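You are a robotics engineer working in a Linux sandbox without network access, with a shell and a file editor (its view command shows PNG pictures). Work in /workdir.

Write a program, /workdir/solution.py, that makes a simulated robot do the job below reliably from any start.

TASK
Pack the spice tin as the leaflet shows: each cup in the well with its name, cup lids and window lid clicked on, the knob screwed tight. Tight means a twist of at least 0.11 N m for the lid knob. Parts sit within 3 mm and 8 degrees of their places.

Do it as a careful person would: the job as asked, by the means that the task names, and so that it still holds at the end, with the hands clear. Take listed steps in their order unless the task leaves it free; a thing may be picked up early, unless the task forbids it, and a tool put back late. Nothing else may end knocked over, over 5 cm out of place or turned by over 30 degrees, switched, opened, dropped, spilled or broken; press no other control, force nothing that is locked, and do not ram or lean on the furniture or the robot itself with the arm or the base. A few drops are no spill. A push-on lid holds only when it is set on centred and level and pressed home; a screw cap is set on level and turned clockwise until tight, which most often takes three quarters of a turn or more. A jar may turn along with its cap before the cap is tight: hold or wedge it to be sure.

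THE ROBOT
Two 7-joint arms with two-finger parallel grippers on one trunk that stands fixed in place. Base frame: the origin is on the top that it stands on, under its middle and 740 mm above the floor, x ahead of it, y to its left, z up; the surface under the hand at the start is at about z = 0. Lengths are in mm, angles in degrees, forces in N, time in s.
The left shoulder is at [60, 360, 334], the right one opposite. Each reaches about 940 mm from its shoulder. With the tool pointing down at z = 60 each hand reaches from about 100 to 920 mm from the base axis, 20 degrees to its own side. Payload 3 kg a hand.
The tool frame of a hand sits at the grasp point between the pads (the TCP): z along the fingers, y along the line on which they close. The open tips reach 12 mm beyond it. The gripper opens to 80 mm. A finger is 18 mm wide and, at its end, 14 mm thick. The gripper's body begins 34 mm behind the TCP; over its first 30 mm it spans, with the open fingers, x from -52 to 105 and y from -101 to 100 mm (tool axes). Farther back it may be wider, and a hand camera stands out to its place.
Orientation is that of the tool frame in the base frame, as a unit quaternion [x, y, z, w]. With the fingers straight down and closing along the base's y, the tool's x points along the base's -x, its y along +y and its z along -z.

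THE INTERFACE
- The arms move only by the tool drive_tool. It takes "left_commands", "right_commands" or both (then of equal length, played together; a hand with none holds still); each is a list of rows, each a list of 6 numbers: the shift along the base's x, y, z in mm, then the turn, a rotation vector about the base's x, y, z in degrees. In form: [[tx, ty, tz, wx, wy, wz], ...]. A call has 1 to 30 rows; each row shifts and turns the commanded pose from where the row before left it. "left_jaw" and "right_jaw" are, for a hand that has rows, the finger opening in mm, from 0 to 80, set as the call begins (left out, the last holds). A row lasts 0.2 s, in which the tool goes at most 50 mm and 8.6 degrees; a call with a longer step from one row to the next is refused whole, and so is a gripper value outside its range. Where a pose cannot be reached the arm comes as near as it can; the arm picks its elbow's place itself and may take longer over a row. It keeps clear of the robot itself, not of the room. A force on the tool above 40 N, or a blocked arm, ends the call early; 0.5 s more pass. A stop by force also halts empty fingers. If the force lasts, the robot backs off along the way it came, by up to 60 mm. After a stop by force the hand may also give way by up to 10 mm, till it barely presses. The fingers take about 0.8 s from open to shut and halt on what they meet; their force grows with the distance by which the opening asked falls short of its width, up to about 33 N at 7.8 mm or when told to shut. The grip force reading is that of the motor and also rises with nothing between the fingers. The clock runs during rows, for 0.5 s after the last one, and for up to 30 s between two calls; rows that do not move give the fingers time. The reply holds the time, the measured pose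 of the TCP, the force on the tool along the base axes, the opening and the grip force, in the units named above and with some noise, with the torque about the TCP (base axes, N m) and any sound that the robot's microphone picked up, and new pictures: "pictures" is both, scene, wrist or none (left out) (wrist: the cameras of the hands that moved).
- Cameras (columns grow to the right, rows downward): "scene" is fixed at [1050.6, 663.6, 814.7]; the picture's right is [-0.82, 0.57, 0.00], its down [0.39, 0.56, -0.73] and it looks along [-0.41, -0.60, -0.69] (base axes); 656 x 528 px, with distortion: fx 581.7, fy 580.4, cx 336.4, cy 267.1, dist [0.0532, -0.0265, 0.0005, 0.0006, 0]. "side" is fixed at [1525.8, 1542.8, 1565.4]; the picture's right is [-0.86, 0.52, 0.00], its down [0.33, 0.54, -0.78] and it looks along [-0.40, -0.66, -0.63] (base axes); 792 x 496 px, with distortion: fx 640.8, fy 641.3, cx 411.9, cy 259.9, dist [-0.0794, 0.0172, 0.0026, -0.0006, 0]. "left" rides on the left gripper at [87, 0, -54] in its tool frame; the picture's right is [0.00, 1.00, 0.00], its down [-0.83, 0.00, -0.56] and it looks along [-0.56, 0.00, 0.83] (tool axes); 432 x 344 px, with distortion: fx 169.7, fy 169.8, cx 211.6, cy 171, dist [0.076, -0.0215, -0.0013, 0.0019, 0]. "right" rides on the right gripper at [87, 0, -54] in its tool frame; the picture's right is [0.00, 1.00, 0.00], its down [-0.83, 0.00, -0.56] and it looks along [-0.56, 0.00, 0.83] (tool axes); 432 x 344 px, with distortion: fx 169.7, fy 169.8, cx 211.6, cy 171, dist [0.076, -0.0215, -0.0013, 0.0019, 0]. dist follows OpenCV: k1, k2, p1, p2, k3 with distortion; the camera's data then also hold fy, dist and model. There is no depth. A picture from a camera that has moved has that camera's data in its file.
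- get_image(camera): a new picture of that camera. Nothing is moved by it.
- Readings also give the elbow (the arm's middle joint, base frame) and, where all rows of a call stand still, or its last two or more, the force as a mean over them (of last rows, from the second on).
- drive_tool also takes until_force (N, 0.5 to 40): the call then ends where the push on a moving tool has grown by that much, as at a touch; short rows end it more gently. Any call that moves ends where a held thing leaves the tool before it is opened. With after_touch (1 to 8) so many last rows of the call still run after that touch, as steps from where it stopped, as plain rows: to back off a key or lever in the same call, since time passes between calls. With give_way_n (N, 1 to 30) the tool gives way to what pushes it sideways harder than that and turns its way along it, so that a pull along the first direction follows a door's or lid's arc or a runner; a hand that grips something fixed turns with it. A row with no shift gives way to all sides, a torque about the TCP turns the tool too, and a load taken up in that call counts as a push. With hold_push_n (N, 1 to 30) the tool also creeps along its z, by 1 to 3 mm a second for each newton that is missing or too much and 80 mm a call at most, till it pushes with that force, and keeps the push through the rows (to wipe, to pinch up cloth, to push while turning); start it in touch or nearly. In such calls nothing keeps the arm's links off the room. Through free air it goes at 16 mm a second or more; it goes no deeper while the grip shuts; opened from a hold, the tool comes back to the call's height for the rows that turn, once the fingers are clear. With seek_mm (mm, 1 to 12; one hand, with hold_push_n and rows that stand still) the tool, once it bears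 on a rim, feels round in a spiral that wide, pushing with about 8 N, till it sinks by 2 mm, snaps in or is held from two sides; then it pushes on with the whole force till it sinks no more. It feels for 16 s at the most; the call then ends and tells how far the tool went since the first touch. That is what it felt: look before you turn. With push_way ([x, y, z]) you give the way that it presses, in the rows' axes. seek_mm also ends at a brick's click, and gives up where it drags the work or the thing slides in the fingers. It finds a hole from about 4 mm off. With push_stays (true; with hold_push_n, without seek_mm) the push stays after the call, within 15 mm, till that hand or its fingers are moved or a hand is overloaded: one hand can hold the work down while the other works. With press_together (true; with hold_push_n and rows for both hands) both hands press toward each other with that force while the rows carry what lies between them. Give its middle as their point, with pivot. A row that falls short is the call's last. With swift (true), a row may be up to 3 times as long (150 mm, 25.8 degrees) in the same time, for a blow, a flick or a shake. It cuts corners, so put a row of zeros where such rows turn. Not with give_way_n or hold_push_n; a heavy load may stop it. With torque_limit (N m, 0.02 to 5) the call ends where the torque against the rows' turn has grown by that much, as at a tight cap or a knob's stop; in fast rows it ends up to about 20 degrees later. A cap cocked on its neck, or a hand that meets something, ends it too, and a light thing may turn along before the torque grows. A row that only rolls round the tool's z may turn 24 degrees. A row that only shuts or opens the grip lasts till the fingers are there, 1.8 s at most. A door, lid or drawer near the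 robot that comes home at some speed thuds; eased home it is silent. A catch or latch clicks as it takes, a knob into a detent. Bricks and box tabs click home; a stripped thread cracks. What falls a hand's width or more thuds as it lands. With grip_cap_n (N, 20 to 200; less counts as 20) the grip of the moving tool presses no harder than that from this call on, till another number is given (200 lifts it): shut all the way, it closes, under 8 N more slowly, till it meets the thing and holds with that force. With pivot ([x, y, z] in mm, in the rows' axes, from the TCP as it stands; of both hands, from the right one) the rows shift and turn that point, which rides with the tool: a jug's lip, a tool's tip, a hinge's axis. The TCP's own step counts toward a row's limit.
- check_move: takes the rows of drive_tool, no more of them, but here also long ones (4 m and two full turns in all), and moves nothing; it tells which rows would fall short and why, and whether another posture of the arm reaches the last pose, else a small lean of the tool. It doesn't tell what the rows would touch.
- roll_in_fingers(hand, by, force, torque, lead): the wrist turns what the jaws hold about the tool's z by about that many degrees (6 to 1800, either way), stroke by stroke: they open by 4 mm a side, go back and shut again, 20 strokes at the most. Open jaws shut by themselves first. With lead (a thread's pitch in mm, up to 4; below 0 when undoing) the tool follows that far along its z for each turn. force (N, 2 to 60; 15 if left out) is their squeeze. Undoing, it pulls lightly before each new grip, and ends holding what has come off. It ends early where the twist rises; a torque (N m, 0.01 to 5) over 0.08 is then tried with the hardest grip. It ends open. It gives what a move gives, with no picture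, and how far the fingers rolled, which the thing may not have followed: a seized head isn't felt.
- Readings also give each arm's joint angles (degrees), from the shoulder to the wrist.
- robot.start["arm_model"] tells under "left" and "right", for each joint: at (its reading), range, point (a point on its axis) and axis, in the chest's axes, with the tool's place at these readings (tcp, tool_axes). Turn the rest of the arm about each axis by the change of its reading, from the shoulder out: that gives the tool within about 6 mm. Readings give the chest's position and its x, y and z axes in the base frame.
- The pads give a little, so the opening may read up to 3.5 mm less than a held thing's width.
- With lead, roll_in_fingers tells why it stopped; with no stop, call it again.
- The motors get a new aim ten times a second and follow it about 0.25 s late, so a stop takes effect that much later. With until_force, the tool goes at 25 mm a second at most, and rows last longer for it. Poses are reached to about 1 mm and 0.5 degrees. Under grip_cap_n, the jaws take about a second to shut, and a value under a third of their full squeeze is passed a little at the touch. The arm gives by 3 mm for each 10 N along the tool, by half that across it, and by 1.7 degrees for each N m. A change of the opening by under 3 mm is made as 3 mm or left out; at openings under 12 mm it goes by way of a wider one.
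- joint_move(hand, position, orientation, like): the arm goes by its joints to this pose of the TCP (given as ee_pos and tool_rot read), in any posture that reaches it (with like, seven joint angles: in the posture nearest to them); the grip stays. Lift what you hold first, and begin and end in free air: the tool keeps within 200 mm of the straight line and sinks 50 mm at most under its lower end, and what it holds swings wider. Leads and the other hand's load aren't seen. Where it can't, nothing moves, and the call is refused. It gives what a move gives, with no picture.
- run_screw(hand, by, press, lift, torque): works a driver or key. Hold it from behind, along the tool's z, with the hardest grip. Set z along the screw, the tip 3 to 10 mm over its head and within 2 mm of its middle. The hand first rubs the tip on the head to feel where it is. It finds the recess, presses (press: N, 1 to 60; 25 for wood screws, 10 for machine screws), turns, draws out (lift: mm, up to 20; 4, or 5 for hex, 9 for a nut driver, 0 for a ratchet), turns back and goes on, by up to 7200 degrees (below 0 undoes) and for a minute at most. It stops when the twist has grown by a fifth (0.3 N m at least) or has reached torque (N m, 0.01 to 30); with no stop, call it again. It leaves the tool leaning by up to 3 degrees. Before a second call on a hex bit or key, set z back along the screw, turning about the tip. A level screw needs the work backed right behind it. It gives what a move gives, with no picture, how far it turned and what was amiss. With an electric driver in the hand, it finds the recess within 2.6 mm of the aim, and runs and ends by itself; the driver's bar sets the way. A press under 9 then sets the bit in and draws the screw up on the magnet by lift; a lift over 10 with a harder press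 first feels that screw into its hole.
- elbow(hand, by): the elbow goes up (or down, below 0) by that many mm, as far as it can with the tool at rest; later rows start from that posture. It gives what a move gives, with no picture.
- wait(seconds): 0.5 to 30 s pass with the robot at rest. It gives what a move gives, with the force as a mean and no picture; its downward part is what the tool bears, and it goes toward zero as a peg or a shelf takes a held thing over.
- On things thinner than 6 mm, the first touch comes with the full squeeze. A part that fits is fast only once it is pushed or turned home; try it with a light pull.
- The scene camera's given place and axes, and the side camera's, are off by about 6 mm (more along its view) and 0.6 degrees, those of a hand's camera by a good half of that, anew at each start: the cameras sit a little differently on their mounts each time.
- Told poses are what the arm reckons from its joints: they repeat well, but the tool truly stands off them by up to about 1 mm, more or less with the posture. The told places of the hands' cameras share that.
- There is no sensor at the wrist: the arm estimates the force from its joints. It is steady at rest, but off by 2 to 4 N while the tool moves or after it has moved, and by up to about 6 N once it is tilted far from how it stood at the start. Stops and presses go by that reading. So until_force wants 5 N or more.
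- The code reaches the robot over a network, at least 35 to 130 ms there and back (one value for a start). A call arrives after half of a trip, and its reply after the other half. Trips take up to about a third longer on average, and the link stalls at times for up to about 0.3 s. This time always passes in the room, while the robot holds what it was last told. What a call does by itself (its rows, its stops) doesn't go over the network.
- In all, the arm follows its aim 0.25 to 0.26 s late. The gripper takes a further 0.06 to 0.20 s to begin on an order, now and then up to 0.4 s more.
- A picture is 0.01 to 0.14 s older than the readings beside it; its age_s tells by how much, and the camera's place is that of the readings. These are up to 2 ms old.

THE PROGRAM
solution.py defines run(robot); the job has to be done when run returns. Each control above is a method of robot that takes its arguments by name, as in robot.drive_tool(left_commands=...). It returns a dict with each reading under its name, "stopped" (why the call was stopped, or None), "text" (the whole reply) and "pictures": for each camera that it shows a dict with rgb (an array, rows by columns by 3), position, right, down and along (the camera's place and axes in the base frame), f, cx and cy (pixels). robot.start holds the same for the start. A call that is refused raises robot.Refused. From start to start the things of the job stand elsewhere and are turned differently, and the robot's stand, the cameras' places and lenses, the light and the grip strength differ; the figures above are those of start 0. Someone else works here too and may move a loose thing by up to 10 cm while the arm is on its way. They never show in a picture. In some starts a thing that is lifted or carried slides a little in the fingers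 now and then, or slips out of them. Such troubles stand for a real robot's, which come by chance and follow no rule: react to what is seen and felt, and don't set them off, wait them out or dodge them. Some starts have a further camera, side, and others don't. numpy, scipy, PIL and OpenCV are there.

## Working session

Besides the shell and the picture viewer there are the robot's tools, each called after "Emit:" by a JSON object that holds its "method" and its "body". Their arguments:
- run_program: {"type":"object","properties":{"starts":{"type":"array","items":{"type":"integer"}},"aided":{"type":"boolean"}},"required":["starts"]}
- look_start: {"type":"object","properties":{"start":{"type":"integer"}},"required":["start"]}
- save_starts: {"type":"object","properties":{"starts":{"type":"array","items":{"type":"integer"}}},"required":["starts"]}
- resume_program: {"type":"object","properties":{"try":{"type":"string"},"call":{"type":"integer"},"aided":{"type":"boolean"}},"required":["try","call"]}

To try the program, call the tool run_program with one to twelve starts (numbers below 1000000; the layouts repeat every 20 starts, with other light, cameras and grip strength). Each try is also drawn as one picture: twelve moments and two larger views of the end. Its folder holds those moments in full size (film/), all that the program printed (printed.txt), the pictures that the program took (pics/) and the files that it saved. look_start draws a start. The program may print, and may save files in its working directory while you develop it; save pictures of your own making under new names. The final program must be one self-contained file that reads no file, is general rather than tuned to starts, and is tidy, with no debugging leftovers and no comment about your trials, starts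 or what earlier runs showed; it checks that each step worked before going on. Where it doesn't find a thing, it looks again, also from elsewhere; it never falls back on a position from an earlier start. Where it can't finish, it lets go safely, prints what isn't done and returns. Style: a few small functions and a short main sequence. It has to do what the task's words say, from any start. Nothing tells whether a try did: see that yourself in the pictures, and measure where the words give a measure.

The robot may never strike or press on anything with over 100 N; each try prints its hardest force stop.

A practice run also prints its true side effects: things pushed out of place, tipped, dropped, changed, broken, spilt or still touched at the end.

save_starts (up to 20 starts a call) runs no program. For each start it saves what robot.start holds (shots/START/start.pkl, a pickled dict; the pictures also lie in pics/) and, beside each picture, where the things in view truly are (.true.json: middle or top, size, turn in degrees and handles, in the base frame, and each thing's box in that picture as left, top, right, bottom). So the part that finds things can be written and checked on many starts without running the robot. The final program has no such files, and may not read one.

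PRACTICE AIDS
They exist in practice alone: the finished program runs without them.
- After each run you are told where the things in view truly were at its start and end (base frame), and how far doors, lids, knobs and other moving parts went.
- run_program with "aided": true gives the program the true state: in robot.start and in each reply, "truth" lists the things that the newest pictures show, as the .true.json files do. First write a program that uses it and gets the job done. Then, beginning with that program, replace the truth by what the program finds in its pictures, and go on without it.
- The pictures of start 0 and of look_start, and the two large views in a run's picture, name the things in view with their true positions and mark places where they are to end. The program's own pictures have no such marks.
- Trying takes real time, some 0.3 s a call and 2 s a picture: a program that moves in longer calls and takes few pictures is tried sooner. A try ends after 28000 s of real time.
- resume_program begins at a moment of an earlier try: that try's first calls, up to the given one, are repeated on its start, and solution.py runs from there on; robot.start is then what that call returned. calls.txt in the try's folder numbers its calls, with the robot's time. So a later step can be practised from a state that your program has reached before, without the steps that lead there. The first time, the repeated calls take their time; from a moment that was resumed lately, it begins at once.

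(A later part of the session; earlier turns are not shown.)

```bash
cd /workdir && sed -n 1,520p solution.py
```

```text
"""Packs the spice tin: cups, cup lids, inner lid, scoops, window lid, knob.

Lengths are in mm, angles in degrees, forces in N. A pose is a 4 x 4 matrix in the base frame; a part's
origin is the middle of its underside.
"""
from dataclasses import dataclass
from functools import cached_property, partial
from itertools import chain, product

import cv2
import numpy as np
from scipy.optimize import least_squares
from scipy.spatial.transform import Rotation


class Trouble(Exception):
    """A step did not work."""


class OutOfReach(Trouble):
    """An arm did not get to a pose."""


class Astray(Trouble):
    """A part has left the fingers and is not known to sit where it should."""

    def __init__(self, arm, thing):
        super().__init__(f"the {thing.kind.name} has gone astray")
        self.arm, self.thing = arm, thing


# ---------------------------------------------------------------- geometry

def pose(position, yaw=0.0):
    matrix = np.eye(4)
    matrix[:3, :3] = Rotation.from_euler("z", yaw, degrees=True).as_matrix()
    matrix[:len(position), 3] = position
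    return matrix


def rolled(position, tilt):
    return nudged(pose(position), [0, 0, 0, tilt, 0, 0])


def nudged(matrix, change):
    """The pose shifted by change[:3] and turned about its origin by change[3:], in base axes."""
    result = matrix.copy()
    result[:3, 3] += change[:3]
    if len(change) > 3:
        result[:3, :3] = Rotation.from_rotvec(change[3:6], degrees=True).as_matrix() @ matrix[:3, :3]
    return result


def raised(matrix, z):
    return nudged(matrix, [0, 0, z - matrix[2, 3]])


def carry(matrix, points):
    return points @ matrix[:3, :3].T + matrix[:3, 3]


def heading(vector):
    return np.degrees(np.arctan2(vector[1], vector[0]))


def yaw_of(matrix):
    return heading(matrix[:, 0])


def tilt_of(matrix):
    return np.degrees(np.arccos(min(1.0, abs(matrix[2, 2]))))


def along(yaw):
    return np.array([np.cos(np.radians(yaw)), np.sin(np.radians(yaw))])


def wrap(angle, period=360):
    return (angle + period / 2) % period - period / 2


def apart(a, b):
    """The level distance between two poses."""
    return np.linalg.norm(a[:2, 3] - b[:2, 3])


# ---------------------------------------------------------------- outlines
# An outline has one row a point: x, y, z, the level normal that leads off the material, from which side
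# it is seen (a top edge from behind, a foot from in front, a mark from any), and how it looks (any edge,
# a thin bright line, or the border of wood).

TOP, MARK, FOOT = -1, 0, 1
EDGE, BRIGHT, WOOD = 0, 1, 2


def circle(radius, z, sort=TOP, look=EDGE, middle=(0, 0)):
    """A round edge; a negative radius is the edge of a hole."""
    count = int(np.clip(3 * abs(radius), 36, 200))
    out = along(np.arange(count) * 360 / count).T
    return np.c_[out * abs(radius) + middle, np.full(count, z), out * np.sign(radius),
                 np.tile([sort, look], (count, 1))]


def line(start, end, z, sort=TOP, look=EDGE, spacing=1.5):
    """A straight edge with the material on its left."""
    way = np.subtract(end, start, dtype=float)
    count = max(3, int(np.linalg.norm(way) / spacing))
    points = start + way * ((np.arange(count) + 0.5) / count)[:, None]
    normal = np.array([way[1], -way[0]]) / np.linalg.norm(way)
    return np.c_[points, np.tile([z, *normal, sort, look], (count, 1))]


def mirrored(outline, axis):
    twin = outline.copy()
    twin[:, [axis, axis + 3]] *= -1
    return np.vstack([outline, twin])


def moved(outline, where):
    return np.c_[carry(where, outline[:, :3]), outline[:, 3:5] @ where[:2, :2].T, outline[:, 5:]]


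def drum(where, radius, height):
    """Points round an upright cylinder at a pose."""
    return carry(where, np.vstack([circle(radius, 0), circle(radius, height)])[:, :3])


# ---------------------------------------------------------------- pictures

class View:
    """A picture of a hand's camera, with the camera's place corrected by the error of its mount."""

    def __init__(self, picture, tool, opening, mount):
        self.picture, self.tool = picture, tool
        self.lens = np.array([picture["f"], picture["fy"]])
        self.middle = np.array([picture["cx"], picture["cy"]])
        self.remount(mount)
        self.rgb = picture["rgb"].astype(np.float32)
        smooth = cv2.GaussianBlur(self.rgb, (0, 0), 0.7)
        self.slopes = [cv2.Sobel(smooth, -1, 1 - axis, axis, scale=1 / 8) for axis in (0, 1)]
        self.grey, self.yellow = smooth.mean(2), -tint(cv2.GaussianBlur(self.rgb, (0, 0), 1.2))[..., 1]
        self.grain = 1.5 * np.percentile(np.linalg.norm(self.slopes[0], axis=2), 40) + 0.3
        self.free = np.zeros(self.rgb.shape[:2], np.uint8)
        self.free[3:-40, 3:-3] = 1
        for side in (-1, 1):
            for depth, thick, half in (((13.5, -10), 15.5, 10.5), ((-8, -30), 32, 13)):
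                corners = [(x, side * (opening / 2 + y), z) for x in (-half, half) for y in (-1, thick) for z in depth]
                self.hide(carry(tool, np.array(corners)))

    def remount(self, mount):
        told = Rotation.from_matrix(np.array([self.picture[axis] for axis in ("right", "down", "along")]).T)
        self.eye = self.picture["position"] + told.apply(mount[:3])
        self.axes = (told * Rotation.from_rotvec(mount[3:], degrees=True)).as_matrix()
        return self

    def hide(self, points):
        """Leaves out the part of the picture that the body around these points covers."""
        points = points[(points - self.eye) @ self.axes[:, 2] > 15]
        if len(points):
            cv2.fillConvexPoly(self.free, cv2.convexHull(self.project(points).round().astype(np.int32)), 0)

    def project(self, points):
        seen = (points - self.eye) @ self.axes
        x, y = (seen[..., axis] / np.maximum(seen[..., 2], 1.0) for axis in (0, 1))
        k1, k2, p1, p2, k3 = self.picture["dist"]
        r2 = np.minimum(x * x + y * y, 3.2)
        gain = 1 + r2 * (k1 + r2 * (k2 + r2 * k3))
        bent = [x * gain + 2 * p1 * x * y + p2 * (r2 + 2 * x * x), y * gain + p1 * (r2 + 2 * y * y) + 2 * p2 * x * y]
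        return np.clip(np.stack(bent, -1) * self.lens + self.middle, -9000, 9000)

    def shows(self, points):
        return sample(self.free, self.project(points)) > 0

    def colours(self, points):
        return sample(self.rgb, self.project(points))

    def crossing(self, points, z):
        """Where the lines of sight to the points pass the height z."""
        share = (z - points[..., 2:]) / (self.eye[2] - points[..., 2:])
        return (points + share * (self.eye - points))[..., :2]

    def ground(self, z, step):
        """A level grid at height z over the part of the table that the picture shows well."""
        height = self.eye[2] - z
        middle = self.eye[:2] + 0.7 * height * self.axes[:2, 2]
        ticks = np.arange(-1.3 * height - 20, 1.3 * height + 20, step)
        x, y = np.meshgrid(middle[0] + ticks, middle[1] + ticks)
        return np.dstack([x, y, np.full_like(x, z)])

    @cached_property
    def table_distance(self):
        """For each pixel, how far it lies outside the bluish table top and the things amid it."""
        colour = tint(cv2.GaussianBlur(self.rgb, (0, 0), 2))
        blueness = colour[..., 1] - 0.5 * colour[..., 0]
        table = (blueness > np.percentile(blueness[self.free > 0], 75) - 0.14) & (self.free > 0)
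        table = cv2.morphologyEx(table.astype(np.uint8), cv2.MORPH_OPEN, np.ones((5, 5)))
        borders = cv2.findContours(table, cv2.RETR_EXTERNAL, cv2.CHAIN_APPROX_SIMPLE)[0]
        table = cv2.drawContours(0 * table, [border for border in borders if cv2.contourArea(border) > 2000], -1, 1, -1)
        table = cv2.morphologyEx(table, cv2.MORPH_CLOSE, np.ones((15, 15)))
        return cv2.distanceTransform(1 - table, cv2.DIST_L2, 3)

    def off_table(self, points):
        """Zero where the table is seen behind a point, so that nothing tall stands there; else up to 60."""
        return np.where(self.shows(points), np.minimum(sample(self.table_distance, self.project(points)), 60), 60)

    @cached_property
    def edge_ways(self):
        """For each pixel, the way that the edges near it run, as the cosine and sine of twice their angle."""
        du, dv = self.slopes
        weight = self.free / ((du * du + dv * dv).sum(2) + (3 * self.grain) ** 2)
        ways = np.dstack([(dv * dv - du * du).sum(2), -2 * (du * dv).sum(2)])
        return cv2.GaussianBlur(ways * weight[..., None], (0, 0), 1.2)

    def edginess(self, outline, places, axes):
        """For many poses at once, a rough measure of how well an outline runs along the picture's edges."""
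        def turned(vectors):
            return (axes @ vectors.T).transpose(0, 2, 1).astype(np.float32)

        points, normals = turned(outline[:, :3]) + places[:, None], turned(outline[:, 3:6] * [1, 1, 0])
        pixels = self.project(points)
        run = self.project(points + turned(np.cross([0, 0, 1], outline[:, 3:6]))) - pixels
        angle = 2 * np.arctan2(run[..., 1], run[..., 0])
        seen = ((self.eye - points) * normals).sum(-1) * outline[:, 5] >= 0
        way = sample(self.edge_ways, pixels)
        return ((way[..., 0] * np.cos(angle) + way[..., 1] * np.sin(angle)) * seen).sum(1) / seen.sum(1)

    def slant(self, point):
        return np.linalg.norm(point[:2] - self.eye[:2]) / (self.eye[2] - point[2])


def sample(image, pixels):
    grid = np.atleast_2d(pixels).astype(np.float32)
    grid = grid.reshape(-1, grid.shape[-2], 2)
    return cv2.remap(image, grid, None, cv2.INTER_LINEAR).reshape(pixels.shape[:-1] + image.shape[2:])


def find_rings(view, radii, z, least=0.4, step=1.5):
    """The places, each with its score, where the picture shows concentric level circles of these radii."""
    grid = view.ground(z, step)
    shown = cv2.erode(view.shows(grid).astype(np.float32), np.ones((3, 3)))
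    pixels = view.project(grid)
    pixels_x, pixels_y = np.gradient(pixels, axis=1), np.gradient(pixels, axis=0)
    du, dv = (sample(slope, pixels) for slope in view.slopes)
    gx, gy = (du * way[..., :1] + dv * way[..., 1:] for way in (pixels_x, pixels_y))
    sharp = (du * du + dv * dv).sum(2)
    weight = shown * sharp / (sharp + (2 * view.grain) ** 2) / ((gx * gx + gy * gy).sum(2) + 1e-6)
    ticks = np.arange(-int(max(radii) / step) - 3, int(max(radii) / step) + 4) * step
    x, y = np.meshgrid(ticks, ticks)
    band = sum(np.exp(-((np.hypot(x, y) - radius) / step) ** 2) / radius for radius in radii)
    band, angle = band / band.sum(), 2 * np.arctan2(y, x)

    def swept(field, kernel):
        return cv2.filter2D(field.astype(np.float32), -1, kernel.astype(np.float32), borderType=cv2.BORDER_CONSTANT)

    score = swept((gx * gx - gy * gy).sum(2) * weight, band * np.cos(angle))
    score += swept(2 * (gx * gy).sum(2) * weight, band * np.sin(angle))
    score /= np.maximum(swept(shown, band), 0.8 if max(radii) < 50 else 0.45)
    peaks = (score > least) & (score == cv2.dilate(score, np.ones((17, 17))))
    return sorted(zip(score[peaks], map(tuple, grid[peaks][:, :2])), reverse=True)


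def find_edges(view, points, normals, looks, reach):
    """For each outline point: the edge or line nearest to it in the picture, its direction, and if there is one."""
    pixels = view.project(points)
    run, out = (view.project(points + way) - pixels for way in (np.cross([0, 0, 0.2], normals), normals))
    across = np.c_[run[:, 1], -run[:, 0]] / (np.linalg.norm(run, axis=1)[:, None] + 1e-9)
    across *= np.where((out * across).sum(1) < 0, -1, 1)[:, None]
    spread = np.maximum(reach * (out * across).sum(1), 0.8)
    ticks = np.linspace(-2.5, 2.5, 41)
    probes = pixels[:, None] + across[:, None] * (spread[:, None] * ticks)[..., None]

    def profile(image, shift=0.0):
        return sample(image, probes + shift * across[:, None])

    (du, dv), nu, nv = map(profile, view.slopes), across[:, None, :1], across[:, None, 1:]
    step = np.sqrt(np.maximum(((du * nu + dv * nv) ** 2 - (du * nv - dv * nu) ** 2).sum(2), 0))
    inner, middle, outer = (profile(view.grey, shift) for shift in (-2.5, 0, 2.5))
    ridge = (middle - (inner + outer) / 2) * (middle > np.maximum(inner, outer))
    strength = cv2.GaussianBlur(np.where(looks[:, None] == BRIGHT, ridge, step), (7, 1), 1.2)
    inner, outer = (profile(view.yellow, shift) for shift in (-3, 3))
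    likely = (strength > 1.7 * view.grain) & ((looks[:, None] != WOOD) | (inner > np.maximum(outer + 0.08, 0.2)))
    likely &= (strength >= np.roll(strength, 1, 1)) & (strength > np.roll(strength, -1, 1))
    merit = (likely * np.sqrt(strength) * np.exp(-ticks ** 2 / 2))[:, 1:-1]
    rows, best = np.arange(len(points)), merit.argmax(1) + 1
    before, peak, after = (strength[rows, best + offset] for offset in (-1, 0, 1))
    fine = np.clip((before - after) / (2 * (before - 2 * peak + after) - 1e-9), -0.5, 0.5)
    return pixels + across * (spread * (ticks[best] + fine / 8))[:, None], across, merit.max(1) > 0


def in_sight(view, outline, where):
    """The points of an outline at a pose that this view shows as clean edges."""
    points, normals = carry(where, outline[:, :3]), outline[:, 3:5] @ where[:3, :2].T
    toward = view.eye - points
    facing = (toward * normals).sum(1) / np.abs(toward @ where[:3, 2])
    keep = view.shows(points) & (facing * outline[:, 5] > -0.04)
    return outline[keep], points[keep], normals[keep]


def edge_marks(view, outline, where, reach):
    """The outline's points that have an edge near them, those edges, and how many points should have one."""
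    seen, points, normals = in_sight(view, outline, where)
    if not len(seen):
        return None, len(outline) / 4
    pixels, across, found = find_edges(view, points, normals, seen[:, 6], reach)
    return (seen[found, :3], pixels[found], across[found]), max(len(seen), len(outline) / 4)


def adjust(scene, spreads, reaches):
    """Finds the changes for which the outlines of scene(changes) lie on the edges of their pictures.

    scene gives a list of (view, outline, pose); spreads say how large each change may well be.
    Returns the changes and the share of the outlines' points that met an edge.
    """
    spreads, change, quality = np.array(spreads, float), np.zeros(len(spreads)), 0.0
    for reach in reaches:
        marks, counts = zip(*(edge_marks(*item, reach) for item in scene(change)))
        if sum(len(mark[0]) for mark in marks if mark) < 12:
            return change, 0.0

        def misses(scaled):
            return np.concatenate([((view.project(carry(where, mark[0])) - mark[1]) * mark[2]).sum(1)
                                   for (view, _, where), mark in zip(scene(scaled * spreads), marks) if mark])

        def robust(scaled):
            miss, soft = misses(scaled), max(0.35, 0.5 * reach)
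            return np.r_[np.sign(miss) * soft * np.sqrt(np.log1p((miss / soft) ** 2)), 0.7 * scaled]

        scaled = least_squares(robust, change / spreads, method="lm", xtol=1e-4, ftol=1e-4).x
        change, quality = scaled * spreads, (np.abs(misses(scaled)) < 0.8).sum() / sum(counts)
    return change, quality


def fit(views, outline, guess, spreads=(5, 5, 0, 0, 0, 0), reaches=(2, 1.2, 0.8, 0.8)):
    """The pose near guess at which the outline lies on the pictures' edges, and how well it does.

    spreads say how far it may well be shifted along its own axes and turned about them.
    """
    loose = np.nonzero(spreads)[0]

    def changed(change):
        full = np.zeros(6)
        full[loose] = change
        return guess @ nudged(np.eye(4), full)

    change, quality = adjust(lambda change: [(view, outline, changed(change)) for view in views],
                             np.take(spreads, loose), reaches)
    return changed(change), quality


def around(guess, shift):
    return [guess] + [guess @ pose(shift * along(way)) for way in (0, 90, 180, 270)]


def best_fit(views, outlines, guesses, *how):
    """The best fit of any of the outlines from any of the guesses; a later one must be clearly better."""
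    return first_of_the_best([fit(views, outline, guess, *how) for guess in guesses for outline in outlines])


def first_of_the_best(fits):
    most = max(quality for _, quality in fits)
    return next(result for result in fits if result[1] > most - 0.04)


def tint(rgb):
    """Red and blue against green, and a fifth of the brightness, as logarithms."""
    logs = np.log(rgb + 4.0) - np.log(132)
    return np.stack([logs[..., 0] - logs[..., 1], logs[..., 2] - logs[..., 1], logs.mean(-1) / 5], -1)


# ---------------------------------------------------------------- the tin

SPICES = {"turmeric": (0.29, -1.10, -0.08), "chilli": (0.87, -0.18, -0.18), "mint": (-0.21, -0.52, -0.14),
          "cumin": (0.30, -0.33, -0.14), "salt": (0.03, -0.03, -0.02), "mustard": (0.08, -0.05, -0.25),
          "rock salt": (0.33, -0.03, -0.08)}
WELLS = dict(zip(SPICES, [np.zeros(2)] + [66 * along(60 * place) for place in range(6)]))
TIN_RADIUS, TIN_RIM, TIN_LEDGE, TIN_FLOOR, WELL_TOP = 107.0, 82.0, 58.0, 4.0, 12.0
TIN_OUTLINE = circle(105.2, TIN_RIM, MARK, BRIGHT)


def well_pose(tin, name, z=TIN_FLOOR):
    return tin @ pose([*WELLS[name], z])


def seen_inside(view, tin, outline):
    """The part of an outline in the tin that its wall does not hide."""
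    passing = view.crossing(carry(tin, outline[:, :3]), TIN_RIM)
    return outline[np.linalg.norm(passing - tin[:2, 3], axis=1) < TIN_RADIUS - 4]


def label_outline(view, tin, filled=()):
    """The edges of the labels, but for what the wells' rings and the cups hide."""
    labels = np.vstack([circle(24.8, TIN_FLOOR, MARK, EDGE, middle) for middle in WELLS.values()])
    points = carry(tin, labels[:, :3])

    def off_wells(z, names):
        return np.array([np.linalg.norm(view.crossing(points, z) - well_pose(tin, name)[:2, 3], axis=1)
                         for name in names]).reshape(-1, len(points)).min(0, initial=99)

    clear = (off_wells(WELL_TOP + 1, SPICES) < 26.5) & (off_wells(20, filled) > 28) & (off_wells(40, filled) > 28)
    return seen_inside(view, tin, labels[clear])


def find_open_tin(view, filled=(), step=2.0):
    """The pose at which the colours of the labels, or of the cups on them, are seen best, or None."""
    grid, margin = view.ground(TIN_FLOOR, step), 34
    ticks = np.arange(-13, 14) * step
    disc = (np.hypot(*np.meshgrid(ticks, ticks)) < 24).astype(np.float32)
    likeness = {}
    for name, colour in SPICES.items():
        points = grid + [0, 0, 30 * (name in filled)]
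        miss = np.linalg.norm(tint(view.colours(points)) - colour, axis=-1)
        alike = (np.exp(-(miss / 0.25) ** 2) * view.shows(points)).astype(np.float32)
        likeness[name] = np.pad(cv2.filter2D(alike, -1, disc / disc.sum()), margin)
    size, best = len(grid), (1.8, None)
    for yaw in range(0, 360, 3):
        match = 0
        for name in SPICES:
            column, row = np.round(well_pose(pose([0, 0], yaw), name)[:2, 3] / step).astype(int) + margin
            match = match + likeness[name][row:row + size, column:column + size]
        if match.max() > best[0]:
            best = match.max(), pose(grid.reshape(-1, 3)[match.argmax(), :2], yaw)
    return best[1]


def sight_labels(view):
    """The pose of the empty tin as a camera with an unknown error sees it, or None."""
    tin = find_open_tin(view)
    if tin is None:
        return None
    ray = (view.eye - tin[:3, 3]) / view.eye[2]
    guesses = [nudged(tin, ray * rise) for rise in (0, -4.5, 4.5, -9, 9)]
    tin, quality = best_fit([view], [label_outline(view, tin)], guesses, (5, 5, 4, 0, 0, 4), (2, 1.5, 1, 1))
    return tin if quality > 0.7 else None


def salt_label_colours(views, tin):
    label = circle(17, TIN_FLOOR, middle=WELLS["salt"])
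    seen = [(view, carry(tin, seen_inside(view, tin, label)[:, :3])) for view in views]
    return np.vstack([view.colours(points)[view.shows(points)] for view, points in seen if len(points)])


def white_balance(colours):
    """The gains of red, green and blue with which these colours of something white look like salt."""
    red, blue, _ = SPICES["salt"] - np.median(tint(colours).reshape(-1, 3), 0)
    return np.exp([red, 0, blue])


def calibrate(views):
    """The error of a camera's mount and the tin's pose, from views of the empty tin from several sides."""
    middles = np.array([[*middle, TIN_FLOOR] for middle in WELLS.values()])
    sightings = [(view, tin, view.project(carry(tin, middles)))
                 for view in views if (tin := sight_labels(view)) is not None]
    if len(sightings) < 3:
        raise Trouble("the tin's labels were not seen from enough sides")
    first = pose(sightings[0][1][:2, 3], yaw_of(sightings[0][1]))
    spreads = np.array([4, 4, 4, 0.4, 0.4, 0.4, 20, 20, 5])

    def tin_at(values):
        return nudged(first, [values[6], values[7], 0, 0, 0, values[8]])

    def misses(values):
        return np.concatenate([(view.remount(values[:6]).project(carry(tin_at(values), middles)) - pixels).ravel()
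                               for view, _, pixels in sightings] + [values / spreads])

    rough = least_squares(misses, np.zeros(9), loss="soft_l1").x
    labels = [label_outline(view.remount(rough[:6]), tin_at(rough)) for view, _, _ in sightings]
    change, quality = adjust(lambda change: [(view.remount((rough + change)[:6]), outline, tin_at(rough + change))
                                             for (view, _, _), outline in zip(sightings, labels)],
                             spreads, (1.5, 1, 0.8, 0.8))
    if quality < 0.6:
        raise Trouble("the views of the tin do not agree")
    return (rough + change)[:6], tin_at(rough + change)


# ---------------------------------------------------------------- the loose parts

@dataclass(eq=False)
class Kind:
    name: str
    outlines: list  # the ways it may look; the last one is how it looks between the fingers
    rings: tuple    # the radii of the circles that it is found by, and their height
    body: list      # the upright cylinders that it fills: x, y, radius, height
    grip: tuple     # where the TCP takes it, in its own axes
    width: float    # what the hand reads when it holds it
    opening: float  # the opening with which the hand comes
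    hover: float    # the height of the TCP from which it and its place are looked at
    round: bool = True

    @property
    def tops(self):
        """The ways it may look in the tin, where a well hides the foot of a cup."""
        return CUP_RIMS if self is CUP else self.outlines

    @property
    def radius(self):
        return max(np.hypot(x, y) + radius for x, y, radius, _ in self.body)

    @property
    def height(self):
        return max(height for *_, height in self.body)


CRADLE_OFFSET, INNER_PLATE, CUP_LID_SEAT, WINDOW_SEAT = 48.0, 4.0, 30.3, 72.0
KNOB_START, KNOB_THREAD, KNOB_PITCH, KNOB_TWIST = 30.7, 1400.0, 1.0, 0.2
HOLLOW = 0.28  # how much darker than its handle the open bowl of a scoop looks at the least
BODY_OVER_RIM, WINDOW_TOP, STUD_FOOT = 49.5, 86.7, WINDOW_SEAT + KNOB_START

SHINY_RIM = np.vstack([circle(25, 35.7, TOP, BRIGHT), circle(25, 33, FOOT, BRIGHT)])
DULL_RIM = np.vstack([circle(-24.2, 35.6, MARK), circle(25.7, 35), circle(25.9, 30.3, FOOT)])
PALE_RIM = circle(26, 35, MARK)
CUP_RIMS = [SHINY_RIM, PALE_RIM, DULL_RIM]
CRADLE = mirrored(mirrored(np.vstack([
    line((42.8, 0), (42.8, 13), 8.9), line((42, 13.45), (16, 13.45), 8.9),
    line((16, 10.6), (39, 10.6), 8.9), line((39.9, 10), (39.9, 0), 8.9)]), 0), 1)
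CRADLES = mirrored(moved(CRADLE, pose([0, CRADLE_OFFSET])), 1)
CRADLE_ENDS = [(x, side * CRADLE_OFFSET, 14, 9) for x in (-30, 30) for side in (-1, 1)]
SCOOP_OUTLINE = mirrored(np.vstack([
    line((36.9, 0), (36.9, 4), 12.3, TOP, WOOD, 0.4), line((37.6, 0), (37.6, 4), 1.2, FOOT, WOOD, 0.4),
    line((34, 5.7), (-3, 5.7), 10.6, TOP, WOOD), line((34, 5.9), (-3, 5.9), 2, FOOT, WOOD),
    line((-10, 8.8), (-33, 8.8), 9.5, TOP, WOOD), line((-12, 8.9), (-30, 8.9), 2.4, FOOT, WOOD),
```

Emit:
{"method": "run_program", "body": {"starts": [100,101,102,103,104,105,106,107,108,109]}}

```text
start 100: the program ran to its end; ended at 1143 s after 649 calls; force stops 0; side effects: none; picture: runs/061_start100/film.png
truly, at the start (base frame, mm): spice tin middle [520.0, -90.0, 41.0], turned 90.0 degrees; turmeric cup middle [734.0, -350.0, 18.0], turned -11.0 degrees; chilli cup middle [659.0, -517.0, 18.0], turned -80.0 degrees; mint cup middle [723.0, -271.0, 18.0], turned 160.0 degrees; cumin cup middle [687.0, -93.0, 18.0], turned -142.0 degrees; salt cup middle [695.0, -171.0, 18.0], turned 90.0 degrees; mustard cup middle [726.0, -429.0, 18.0], turned 89.0 degrees; rock salt cup middle [463.0, -597.0, 18.0], turned -69.0 degrees; inner lid middle [499.0, -338.0, 10.0], turned 90.0 degrees; spice scoop middle [644.0, -217.0, 7.0], turned 90.0 degrees; spice scoop middle [647.0, 48.0, 7.0], turned 91.0 degrees; cup lid middle [708.0, -3.0, 10.0], turned 90.0 degrees; cup lid middle [712.0, 71.0, 10.0], turned 93.0 degrees; cup lid middle [742.0, 171.0, 10.0], turned -64.0 degrees; cup lid middle [685.0, 285.0, 10.0], turned 27.0 degrees; cup lid middle [580.0, 462.0, 10.0], turned -179.0 degrees
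truly, at the end (base frame, mm): spice tin middle [520.0, -91.0, 41.0], turned 90.0 degrees; turmeric cup middle [522.0, -91.0, 22.0], turned -30.0 degrees; chilli cup middle [521.0, -25.0, 22.0], turned -1.0 degrees; mint cup middle [462.0, -57.0, 22.0], turned -79.0 degrees; cumin cup middle [462.0, -125.0, 22.0], turned 39.0 degrees; salt cup middle [519.0, -158.0, 22.0], turned 58.0 degrees; mustard cup middle [578.0, -125.0, 22.0], turned 39.0 degrees; rock salt cup middle [579.0, -58.0, 22.0], turned -29.0 degrees; inner lid middle [521.0, -91.0, 68.0], turned 90.0 degrees; spice scoop middle [569.0, -92.0, 69.0], turned 89.0 degrees; spice scoop middle [473.0, -91.0, 69.0], turned 90.0 degrees; cup lid middle [521.0, -25.0, 44.0], turned 109.0 degrees; cup lid middle [522.0, -91.0, 44.0], turned 163.0 degrees; cup lid middle [462.0, -57.0, 44.0], turned 115.0 degrees; cup lid middle [462.0, -125.0, 44.0], turned -103.0 degrees; cup lid middle [579.0, -58.0, 44.0], turned 151.0 degrees
The tin is packed and the knob is tight.

start 101: the program ran to its end; ended at 1109 s after 639 calls; force stops 0; side effects: none; picture: runs/061_start101/film.png
truly, at the start (base frame, mm): spice tin middle [498.0, -91.0, 41.0], turned 95.0 degrees; turmeric cup middle [724.0, -506.0, 18.0], turned -24.0 degrees; chilli cup middle [642.0, -492.0, 18.0], turned 92.0 degrees; mint cup middle [675.0, -361.0, 18.0], turned -120.0 degrees; cumin cup middle [670.0, -151.0, 18.0], turned 90.0 degrees; salt cup middle [682.0, -241.0, 18.0], turned -152.0 degrees; mustard cup middle [670.0, -588.0, 18.0], turned 178.0 degrees; rock salt cup middle [505.0, -557.0, 18.0], turned 26.0 degrees; inner lid middle [520.0, -335.0, 10.0], turned 90.0 degrees; spice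 scoop middle [754.0, -350.0, 7.0], turned 75.0 degrees; spice scoop middle [672.0, -3.0, 7.0], turned 99.0 degrees; cup lid middle [741.0, -37.0, 10.0], turned -29.0 degrees; cup lid middle [718.0, 91.0, 10.0], turned 88.0 degrees; cup lid middle [677.0, 212.0, 10.0], turned 80.0 degrees; cup lid middle [548.0, 414.0, 10.0], turned 44.0 degrees; cup lid middle [711.0, 382.0, 10.0], turned 133.0 degrees
truly, at the end (base frame, mm): spice tin middle [497.0, -92.0, 41.0], turned 95.0 degrees; turmeric cup middle [498.0, -93.0, 22.0], turned -60.0 degrees; chilli cup middle [493.0, -26.0, 22.0], turned 174.0 degrees; mint cup middle [437.0, -63.0, 22.0], turned 10.0 degrees; cumin cup middle [442.0, -130.0, 22.0], turned 175.0 degrees; salt cup middle [501.0, -158.0, 22.0], turned -86.0 degrees; mustard cup middle [558.0, -121.0, 22.0], turned -148.0 degrees; rock salt cup middle [552.0, -54.0, 22.0], turned 62.0 degrees; inner lid middle [497.0, -91.0, 68.0], turned 94.0 degrees; spice scoop middle [449.0, -95.0, 69.0], turned 94.0 degrees; spice scoop middle [545.0, -88.0, 69.0], turned 94.0 degrees; cup lid middle [498.0, -93.0, 44.0], turned -104.0 degrees; cup lid middle [493.0, -26.0, 44.0], turned 42.0 degrees; cup lid middle [442.0, -130.0, 44.0], turned -27.0 degrees; cup lid middle [501.0, -158.0, 44.0], turned -22.0 degrees; cup lid middle [552.0, -54.0, 44.0], turned -171.0 degrees
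The tin is packed and the knob is tight.

start 102: the program ran to its end; ended at 1181 s after 643 calls; force stops 0; side effects: none; picture: runs/061_start102/film.png
truly, at the start (base frame, mm): spice tin middle [504.0, -92.0, 41.0], turned 86.0 degrees; turmeric cup middle [722.0, -387.0, 18.0], turned -114.0 degrees; chilli cup middle [702.0, -559.0, 18.0], turned 45.0 degrees; mint cup middle [715.0, -278.0, 18.0], turned 88.0 degrees; cumin cup middle [667.0, -68.0, 18.0], turned 82.0 degrees; salt cup middle [711.0, -185.0, 18.0], turned -141.0 degrees; mustard cup middle [505.0, -541.0, 18.0], turned 84.0 degrees; rock salt cup middle [298.0, -459.0, 18.0], turned 65.0 degrees; inner lid middle [517.0, -336.0, 10.0], turned 91.0 degrees; spice scoop middle [644.0, -217.0, 7.0], turned 90.0 degrees; spice scoop middle [649.0, 48.0, 7.0], turned 93.0 degrees; cup lid middle [720.0, 55.0, 10.0], turned 150.0 degrees; cup lid middle [677.0, 301.0, 10.0], turned 140.0 degrees; cup lid middle [696.0, 141.0, 10.0], turned 95.0 degrees; cup lid middle [621.0, 408.0, 10.0], turned -9.0 degrees; cup lid middle [726.0, 419.0, 10.0], turned 149.0 degrees
truly, at the end (base frame, mm): spice tin middle [504.0, -93.0, 41.0], turned 86.0 degrees; turmeric cup middle [505.0, -93.0, 22.0], turned -109.0 degrees; chilli cup middle [509.0, -27.0, 22.0], turned 130.0 degrees; mint cup middle [449.0, -55.0, 22.0], turned -156.0 degrees; cumin cup middle [443.0, -121.0, 22.0], turned -137.0 degrees; salt cup middle [499.0, -159.0, 22.0], turned -86.0 degrees; mustard cup middle [559.0, -131.0, 22.0], turned 48.0 degrees; rock salt cup middle [564.0, -65.0, 22.0], turned 59.0 degrees; inner lid middle [504.0, -93.0, 68.0], turned 86.0 degrees; spice scoop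 middle [552.0, -97.0, 69.0], turned 85.0 degrees; spice scoop middle [456.0, -90.0, 69.0], turned 86.0 degrees; cup lid middle [505.0, -93.0, 44.0], turned -145.0 degrees; cup lid middle [499.0, -159.0, 44.0], turned 74.0 degrees; cup lid middle [509.0, -27.0, 44.0], turned -165.0 degrees; cup lid middle [443.0, -121.0, 44.0], turned -155.0 degrees; cup lid middle [564.0, -65.0, 44.0], turned -164.0 degrees
The tin is packed and the knob is tight.

start 103: the program ran to its end; ended at 1214 s after 664 calls; force stops 0; side effects: none; picture: runs/061_start103/film.png
truly, at the start (base frame, mm): spice tin middle [491.0, -41.0, 41.0], turned -1.0 degrees; turmeric cup middle [565.0, -445.0, 18.0], turned -22.0 degrees; chilli cup middle [663.0, -455.0, 18.0], turned 61.0 degrees; mint cup middle [672.0, -367.0, 18.0], turned -159.0 degrees; cumin cup middle [714.0, -279.0, 18.0], turned 37.0 degrees; salt cup middle [710.0, -191.0, 18.0], turned 112.0 degrees; mustard cup middle [416.0, -546.0, 18.0], turned 57.0 degrees; rock salt cup middle [549.0, -561.0, 18.0], turned -167.0 degrees; inner lid middle [520.0, -285.0, 10.0], turned 90.0 degrees; spice scoop middle [744.0, -76.0, 7.0], turned 93.0 degrees; spice scoop middle [762.0, 96.0, 7.0], turned 96.0 degrees; cup lid middle [648.0, -37.0, 10.0], turned 94.0 degrees; cup lid middle [695.0, 104.0, 10.0], turned 99.0 degrees; cup lid middle [731.0, 230.0, 10.0], turned 60.0 degrees; cup lid middle [715.0, 451.0, 10.0], turned -80.0 degrees; cup lid middle [635.0, 416.0, 10.0], turned -91.0 degrees
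truly, at the end (base frame, mm): spice tin middle [491.0, -42.0, 41.0], turned -1.0 degrees; turmeric cup middle [492.0, -41.0, 22.0], turned -34.0 degrees; chilli cup middle [557.0, -44.0, 22.0], turned 29.0 degrees; mint cup middle [524.0, 15.0, 22.0], turned -120.0 degrees; cumin cup middle [457.0, 16.0, 22.0], turned 125.0 degrees; salt cup middle [424.0, -40.0, 22.0], turned -105.0 degrees; mustard cup middle [456.0, -99.0, 22.0], turned 124.0 degrees; rock salt cup middle [523.0, -100.0, 22.0], turned 132.0 degrees; inner lid middle [491.0, -41.0, 68.0], turned -1.0 degrees; spice scoop middle [490.0, -89.0, 69.0], turned -2.0 degrees; spice scoop middle [492.0, 7.0, 69.0], turned -1.0 degrees; cup lid middle [492.0, -41.0, 44.0], turned 103.0 degrees; cup lid middle [456.0, -99.0, 44.0], turned 17.0 degrees; cup lid middle [523.0, -100.0, 44.0], turned 29.0 degrees; cup lid middle [424.0, -40.0, 44.0], turned 110.0 degrees; cup lid middle [524.0, 15.0, 44.0], turned -22.0 degrees
Looking round, as the cup lid has gone astray.
The tin is packed and the knob is tight.

start 104: the program ran to its end; ended at 1163 s after 667 calls; force stops 0; side effects: none; picture: runs/061_start104/film.png
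truly, at the start (base frame, mm): spice tin middle [487.0, -85.0, 41.0], turned 88.0 degrees; turmeric cup middle [665.0, -601.0, 18.0], turned 41.0 degrees; chilli cup middle [446.0, -523.0, 18.0], turned 15.0 degrees; mint cup middle [713.0, -231.0, 18.0], turned -178.0 degrees; cumin cup middle [674.0, -344.0, 18.0], turned 14.0 degrees; salt cup middle [709.0, -88.0, 18.0], turned -138.0 degrees; mustard cup middle [674.0, -460.0, 18.0], turned -13.0 degrees; rock salt cup middle [552.0, -525.0, 18.0], turned 33.0 degrees; inner lid middle [520.0, -335.0, 10.0], turned 90.0 degrees; spice scoop middle [651.0, -222.0, 7.0], turned 94.0 degrees; spice scoop middle [649.0, 20.0, 7.0], turned 97.0 degrees; cup lid middle [728.0, 12.0, 10.0], turned 106.0 degrees; cup lid middle [589.0, 412.0, 10.0], turned -68.0 degrees; cup lid middle [683.0, 185.0, 10.0], turned 74.0 degrees; cup lid middle [627.0, 326.0, 10.0], turned -12.0 degrees; cup lid middle [693.0, 424.0, 10.0], turned 107.0 degrees
truly, at the end (base frame, mm): spice tin middle [487.0, -86.0, 41.0], turned 88.0 degrees; turmeric cup middle [489.0, -85.0, 22.0], turned 69.0 degrees; chilli cup middle [490.0, -19.0, 22.0], turned 102.0 degrees; mint cup middle [431.0, -49.0, 22.0], turned -60.0 degrees; cumin cup middle [428.0, -117.0, 22.0], turned -158.0 degrees; salt cup middle [484.0, -152.0, 22.0], turned -92.0 degrees; mustard cup middle [545.0, -120.0, 22.0], turned -55.0 degrees; rock salt cup middle [547.0, -55.0, 22.0], turned 61.0 degrees; inner lid middle [488.0, -85.0, 68.0], turned 88.0 degrees; spice scoop middle [441.0, -84.0, 69.0], turned 87.0 degrees; spice scoop middle [536.0, -88.0, 69.0], turned 87.0 degrees; cup lid middle [489.0, -85.0, 44.0], turned -176.0 degrees; cup lid middle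 [428.0, -117.0, 44.0], turned 149.0 degrees; cup lid middle [490.0, -19.0, 44.0], turned 167.0 degrees; cup lid middle [484.0, -152.0, 44.0], turned -75.0 degrees; cup lid middle [545.0, -120.0, 44.0], turned 95.0 degrees
The tin is packed and the knob is tight.

start 105: the program ran to its end; ended at 1146 s after 661 calls; force stops 0; side effects: none; picture: runs/061_start105/film.png
truly, at the start (base frame, mm): spice tin middle [508.0, -34.0, 41.0], turned 83.0 degrees; turmeric cup middle [703.0, -418.0, 18.0], turned -137.0 degrees; chilli cup middle [578.0, -597.0, 18.0], turned -128.0 degrees; mint cup middle [680.0, -282.0, 18.0], turned 77.0 degrees; cumin cup middle [707.0, -55.0, 18.0], turned 96.0 degrees; salt cup middle [716.0, -141.0, 18.0], turned 101.0 degrees; mustard cup middle [541.0, -442.0, 18.0], turned -169.0 degrees; rock salt cup middle [365.0, -453.0, 18.0], turned 70.0 degrees; inner lid middle [520.0, -285.0, 10.0], turned 90.0 degrees; spice scoop middle [657.0, -194.0, 7.0], turned 90.0 degrees; spice scoop middle [652.0, 62.0, 7.0], turned 99.0 degrees; cup lid middle [728.0, 35.0, 10.0], turned 36.0 degrees; cup lid middle [688.0, 173.0, 10.0], turned 97.0 degrees; cup lid middle [688.0, 261.0, 10.0], turned -125.0 degrees; cup lid middle [692.0, 498.0, 10.0], turned 104.0 degrees; cup lid middle [658.0, 399.0, 10.0], turned -40.0 degrees
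truly, at the end (base frame, mm): spice tin middle [508.0, -35.0, 41.0], turned 83.0 degrees; turmeric cup middle [509.0, -35.0, 22.0], turned -123.0 degrees; chilli cup middle [515.0, 31.0, 22.0], turned 26.0 degrees; mint cup middle [454.0, 3.0, 22.0], turned -170.0 degrees; cumin cup middle [447.0, -62.0, 22.0], turned 159.0 degrees; salt cup middle [500.0, -102.0, 22.0], turned 141.0 degrees; mustard cup middle [562.0, -75.0, 22.0], turned -175.0 degrees; rock salt cup middle [570.0, -9.0, 22.0], turned 85.0 degrees; inner lid middle [509.0, -37.0, 68.0], turned 85.0 degrees; spice scoop middle [463.0, -32.0, 69.0], turned 85.0 degrees; spice scoop middle [558.0, -41.0, 69.0], turned 85.0 degrees; cup lid middle [509.0, -35.0, 44.0], turned 101.0 degrees; cup lid middle [447.0, -62.0, 44.0], turned -19.0 degrees; cup lid middle [515.0, 31.0, 44.0], turned -36.0 degrees; cup lid middle [562.0, -75.0, 44.0], turned 108.0 degrees; cup lid middle [500.0, -102.0, 44.0], turned -119.0 degrees
The tin is packed and the knob is tight.

start 106: the program ran to its end; ended at 1097 s after 649 calls; force stops 0; side effects: none; picture: runs/061_start106/film.png
truly, at the start (base frame, mm): spice tin middle [506.0, -84.0, 41.0], turned 86.0 degrees; turmeric cup middle [688.0, -381.0, 18.0], turned 64.0 degrees; chilli cup middle [682.0, -596.0, 18.0], turned -18.0 degrees; mint cup middle [732.0, -282.0, 18.0], turned 92.0 degrees; cumin cup middle [703.0, -99.0, 18.0], turned 166.0 degrees; salt cup middle [698.0, -175.0, 18.0], turned 90.0 degrees; mustard cup middle [726.0, -487.0, 18.0], turned -175.0 degrees; rock salt cup middle [461.0, -516.0, 18.0], turned -115.0 degrees; inner lid middle [509.0, -351.0, 10.0], turned 92.0 degrees; spice scoop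 middle [660.0, -261.0, 7.0], turned 75.0 degrees; spice scoop middle [651.0, 27.0, 7.0], turned 91.0 degrees; cup lid middle [714.0, -9.0, 10.0], turned 119.0 degrees; cup lid middle [725.0, 85.0, 10.0], turned -50.0 degrees; cup lid middle [675.0, 170.0, 10.0], turned 88.0 degrees; cup lid middle [709.0, 251.0, 10.0], turned 80.0 degrees; cup lid middle [573.0, 413.0, 10.0], turned -69.0 degrees
truly, at the end (base frame, mm): spice tin middle [505.0, -83.0, 41.0], turned 86.0 degrees; turmeric cup middle [506.0, -83.0, 22.0], turned 74.0 degrees; chilli cup middle [511.0, -17.0, 22.0], turned 68.0 degrees; mint cup middle [450.0, -46.0, 22.0], turned -138.0 degrees; cumin cup middle [445.0, -112.0, 22.0], turned -30.0 degrees; salt cup middle [500.0, -151.0, 22.0], turned 153.0 degrees; mustard cup middle [560.0, -122.0, 22.0], turned 141.0 degrees; rock salt cup middle [566.0, -55.0, 22.0], turned -89.0 degrees; inner lid middle [506.0, -83.0, 68.0], turned 85.0 degrees; spice scoop middle [459.0, -78.0, 69.0], turned 86.0 degrees; spice scoop middle [554.0, -87.0, 69.0], turned 86.0 degrees; cup lid middle [506.0, -83.0, 44.0], turned 85.0 degrees; cup lid middle [511.0, -17.0, 44.0], turned 50.0 degrees; cup lid middle [450.0, -46.0, 44.0], turned -85.0 degrees; cup lid middle [445.0, -112.0, 44.0], turned -45.0 degrees; cup lid middle [566.0, -55.0, 44.0], turned -22.0 degrees
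The tin is packed and the knob is tight.

start 107: the program ran to its end; ended at 1082 s after 636 calls; force stops 0; side effects: none; picture: runs/061_start107/film.png
truly, at the start (base frame, mm): spice tin middle [500.0, -80.0, 41.0], turned 93.0 degrees; turmeric cup middle [721.0, -406.0, 18.0], turned 6.0 degrees; chilli cup middle [396.0, -501.0, 18.0], turned 175.0 degrees; mint cup middle [692.0, -528.0, 18.0], turned -7.0 degrees; cumin cup middle [663.0, -52.0, 18.0], turned 58.0 degrees; salt cup middle [664.0, -153.0, 18.0], turned -101.0 degrees; mustard cup middle [538.0, -483.0, 18.0], turned 149.0 degrees; rock salt cup middle [621.0, -612.0, 18.0], turned -75.0 degrees; inner lid middle [510.0, -317.0, 10.0], turned 93.0 degrees; spice scoop middle [736.0, -51.0, 7.0], turned 106.0 degrees; spice scoop middle [652.0, 53.0, 7.0], turned 89.0 degrees; cup lid middle [737.0, 240.0, 10.0], turned 19.0 degrees; cup lid middle [709.0, 50.0, 10.0], turned 170.0 degrees; cup lid middle [712.0, 131.0, 10.0], turned 174.0 degrees; cup lid middle [427.0, 322.0, 10.0], turned 106.0 degrees; cup lid middle [523.0, 406.0, 10.0], turned -53.0 degrees
truly, at the end (base frame, mm): spice tin middle [499.0, -82.0, 41.0], turned 93.0 degrees; turmeric cup middle [500.0, -83.0, 22.0], turned -29.0 degrees; chilli cup middle [496.0, -16.0, 22.0], turned -100.0 degrees; mint cup middle [440.0, -51.0, 22.0], turned 139.0 degrees; cumin cup middle [443.0, -118.0, 22.0], turned -130.0 degrees; salt cup middle [502.0, -149.0, 22.0], turned -138.0 degrees; mustard cup middle [559.0, -113.0, 22.0], turned 113.0 degrees; rock salt cup middle [555.0, -45.0, 22.0], turned -43.0 degrees; inner lid middle [501.0, -82.0, 68.0], turned 92.0 degrees; spice scoop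 middle [453.0, -85.0, 69.0], turned 92.0 degrees; spice scoop middle [548.0, -80.0, 69.0], turned 92.0 degrees; cup lid middle [440.0, -51.0, 44.0], turned -159.0 degrees; cup lid middle [500.0, -83.0, 44.0], turned -178.0 degrees; cup lid middle [496.0, -16.0, 44.0], turned 125.0 degrees; cup lid middle [443.0, -118.0, 44.0], turned -27.0 degrees; cup lid middle [559.0, -113.0, 44.0], turned -88.0 degrees
Looking round, as the cup lid has gone astray.
The tin is packed and the knob is tight.

start 108: the program ran to its end; ended at 1124 s after 658 calls; force stops 0; side effects: none; picture: runs/061_start108/film.png
truly, at the start (base frame, mm): spice tin middle [515.0, -191.0, 41.0], turned 90.0 degrees; turmeric cup middle [663.0, -454.0, 18.0], turned 9.0 degrees; chilli cup middle [700.0, -550.0, 18.0], turned 123.0 degrees; mint cup middle [726.0, -366.0, 18.0], turned 77.0 degrees; cumin cup middle [670.0, -217.0, 18.0], turned 81.0 degrees; salt cup middle [756.0, -209.0, 18.0], turned 134.0 degrees; mustard cup middle [603.0, -630.0, 18.0], turned -96.0 degrees; rock salt cup middle [714.0, -675.0, 18.0], turned 49.0 degrees; inner lid middle [456.0, -446.0, 10.0], turned -3.0 degrees; spice scoop middle [661.0, -343.0, 7.0], turned 105.0 degrees; spice scoop middle [649.0, -60.0, 7.0], turned 82.0 degrees; cup lid middle [731.0, -100.0, 10.0], turned 91.0 degrees; cup lid middle [714.0, -27.0, 10.0], turned 93.0 degrees; cup lid middle [733.0, 61.0, 10.0], turned -1.0 degrees; cup lid middle [715.0, 164.0, 10.0], turned -67.0 degrees; cup lid middle [712.0, 250.0, 10.0], turned -28.0 degrees
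truly, at the end (base frame, mm): spice tin middle [514.0, -191.0, 41.0], turned 90.0 degrees; turmeric cup middle [515.0, -192.0, 22.0], turned -31.0 degrees; chilli cup middle [513.0, -125.0, 22.0], turned -156.0 degrees; mint cup middle [457.0, -159.0, 22.0], turned -153.0 degrees; cumin cup middle [457.0, -224.0, 22.0], turned -89.0 degrees; salt cup middle [515.0, -258.0, 22.0], turned 14.0 degrees; mustard cup middle [571.0, -226.0, 22.0], turned -115.0 degrees; rock salt cup middle [572.0, -158.0, 22.0], turned 81.0 degrees; inner lid middle [514.0, -192.0, 68.0], turned -89.0 degrees; spice scoop middle [466.0, -193.0, 69.0], turned 91.0 degrees; spice scoop middle [563.0, -192.0, 69.0], turned 90.0 degrees; cup lid middle [515.0, -192.0, 44.0], turned 12.0 degrees; cup lid middle [513.0, -125.0, 44.0], turned 143.0 degrees; cup lid middle [571.0, -226.0, 44.0], turned 20.0 degrees; cup lid middle [457.0, -159.0, 44.0], turned 113.0 degrees; cup lid middle [572.0, -158.0, 44.0], turned 33.0 degrees
The tin is packed and the knob is tight.

start 109: the program ran to its end; ended at 1156 s after 663 calls; force stops 0; side effects: none; picture: runs/061_start109/film.png
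truly, at the start (base frame, mm): spice tin middle [507.0, -88.0, 41.0], turned 92.0 degrees; turmeric cup middle [538.0, -622.0, 18.0], turned -36.0 degrees; chilli cup middle [368.0, -538.0, 18.0], turned 64.0 degrees; mint cup middle [744.0, -250.0, 18.0], turned -156.0 degrees; cumin cup middle [717.0, -92.0, 18.0], turned -73.0 degrees; salt cup middle [731.0, -173.0, 18.0], turned 88.0 degrees; mustard cup middle [558.0, -509.0, 18.0], turned 22.0 degrees; rock salt cup middle [670.0, -586.0, 18.0], turned -145.0 degrees; inner lid middle [504.0, -331.0, 10.0], turned 98.0 degrees; spice scoop middle [663.0, -274.0, 7.0], turned 93.0 degrees; spice scoop middle [653.0, 22.0, 7.0], turned 98.0 degrees; cup lid middle [732.0, -13.0, 10.0], turned -171.0 degrees; cup lid middle [660.0, 120.0, 10.0], turned 94.0 degrees; cup lid middle [739.0, 181.0, 10.0], turned -164.0 degrees; cup lid middle [656.0, 282.0, 10.0], turned 27.0 degrees; cup lid middle [667.0, 434.0, 10.0], turned -162.0 degrees
truly, at the end (base frame, mm): spice tin middle [508.0, -89.0, 41.0], turned 92.0 degrees; turmeric cup middle [509.0, -90.0, 22.0], turned -24.0 degrees; chilli cup middle [504.0, -23.0, 22.0], turned 167.0 degrees; mint cup middle [448.0, -58.0, 22.0], turned -54.0 degrees; cumin cup middle [451.0, -124.0, 22.0], turned -32.0 degrees; salt cup middle [510.0, -156.0, 22.0], turned 139.0 degrees; mustard cup middle [567.0, -121.0, 22.0], turned -18.0 degrees; rock salt cup middle [565.0, -54.0, 22.0], turned -112.0 degrees; inner lid middle [508.0, -88.0, 68.0], turned 93.0 degrees; spice scoop middle [460.0, -91.0, 69.0], turned 94.0 degrees; spice scoop middle [556.0, -86.0, 69.0], turned 93.0 degrees; cup lid middle [509.0, -90.0, 44.0], turned 110.0 degrees; cup lid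 middle [451.0, -124.0, 44.0], turned -15.0 degrees; cup lid middle [510.0, -156.0, 44.0], turned 148.0 degrees; cup lid middle [504.0, -23.0, 44.0], turned -29.0 degrees; cup lid middle [567.0, -121.0, 44.0], turned -170.0 degrees
The tin is packed and the knob is tight.
```

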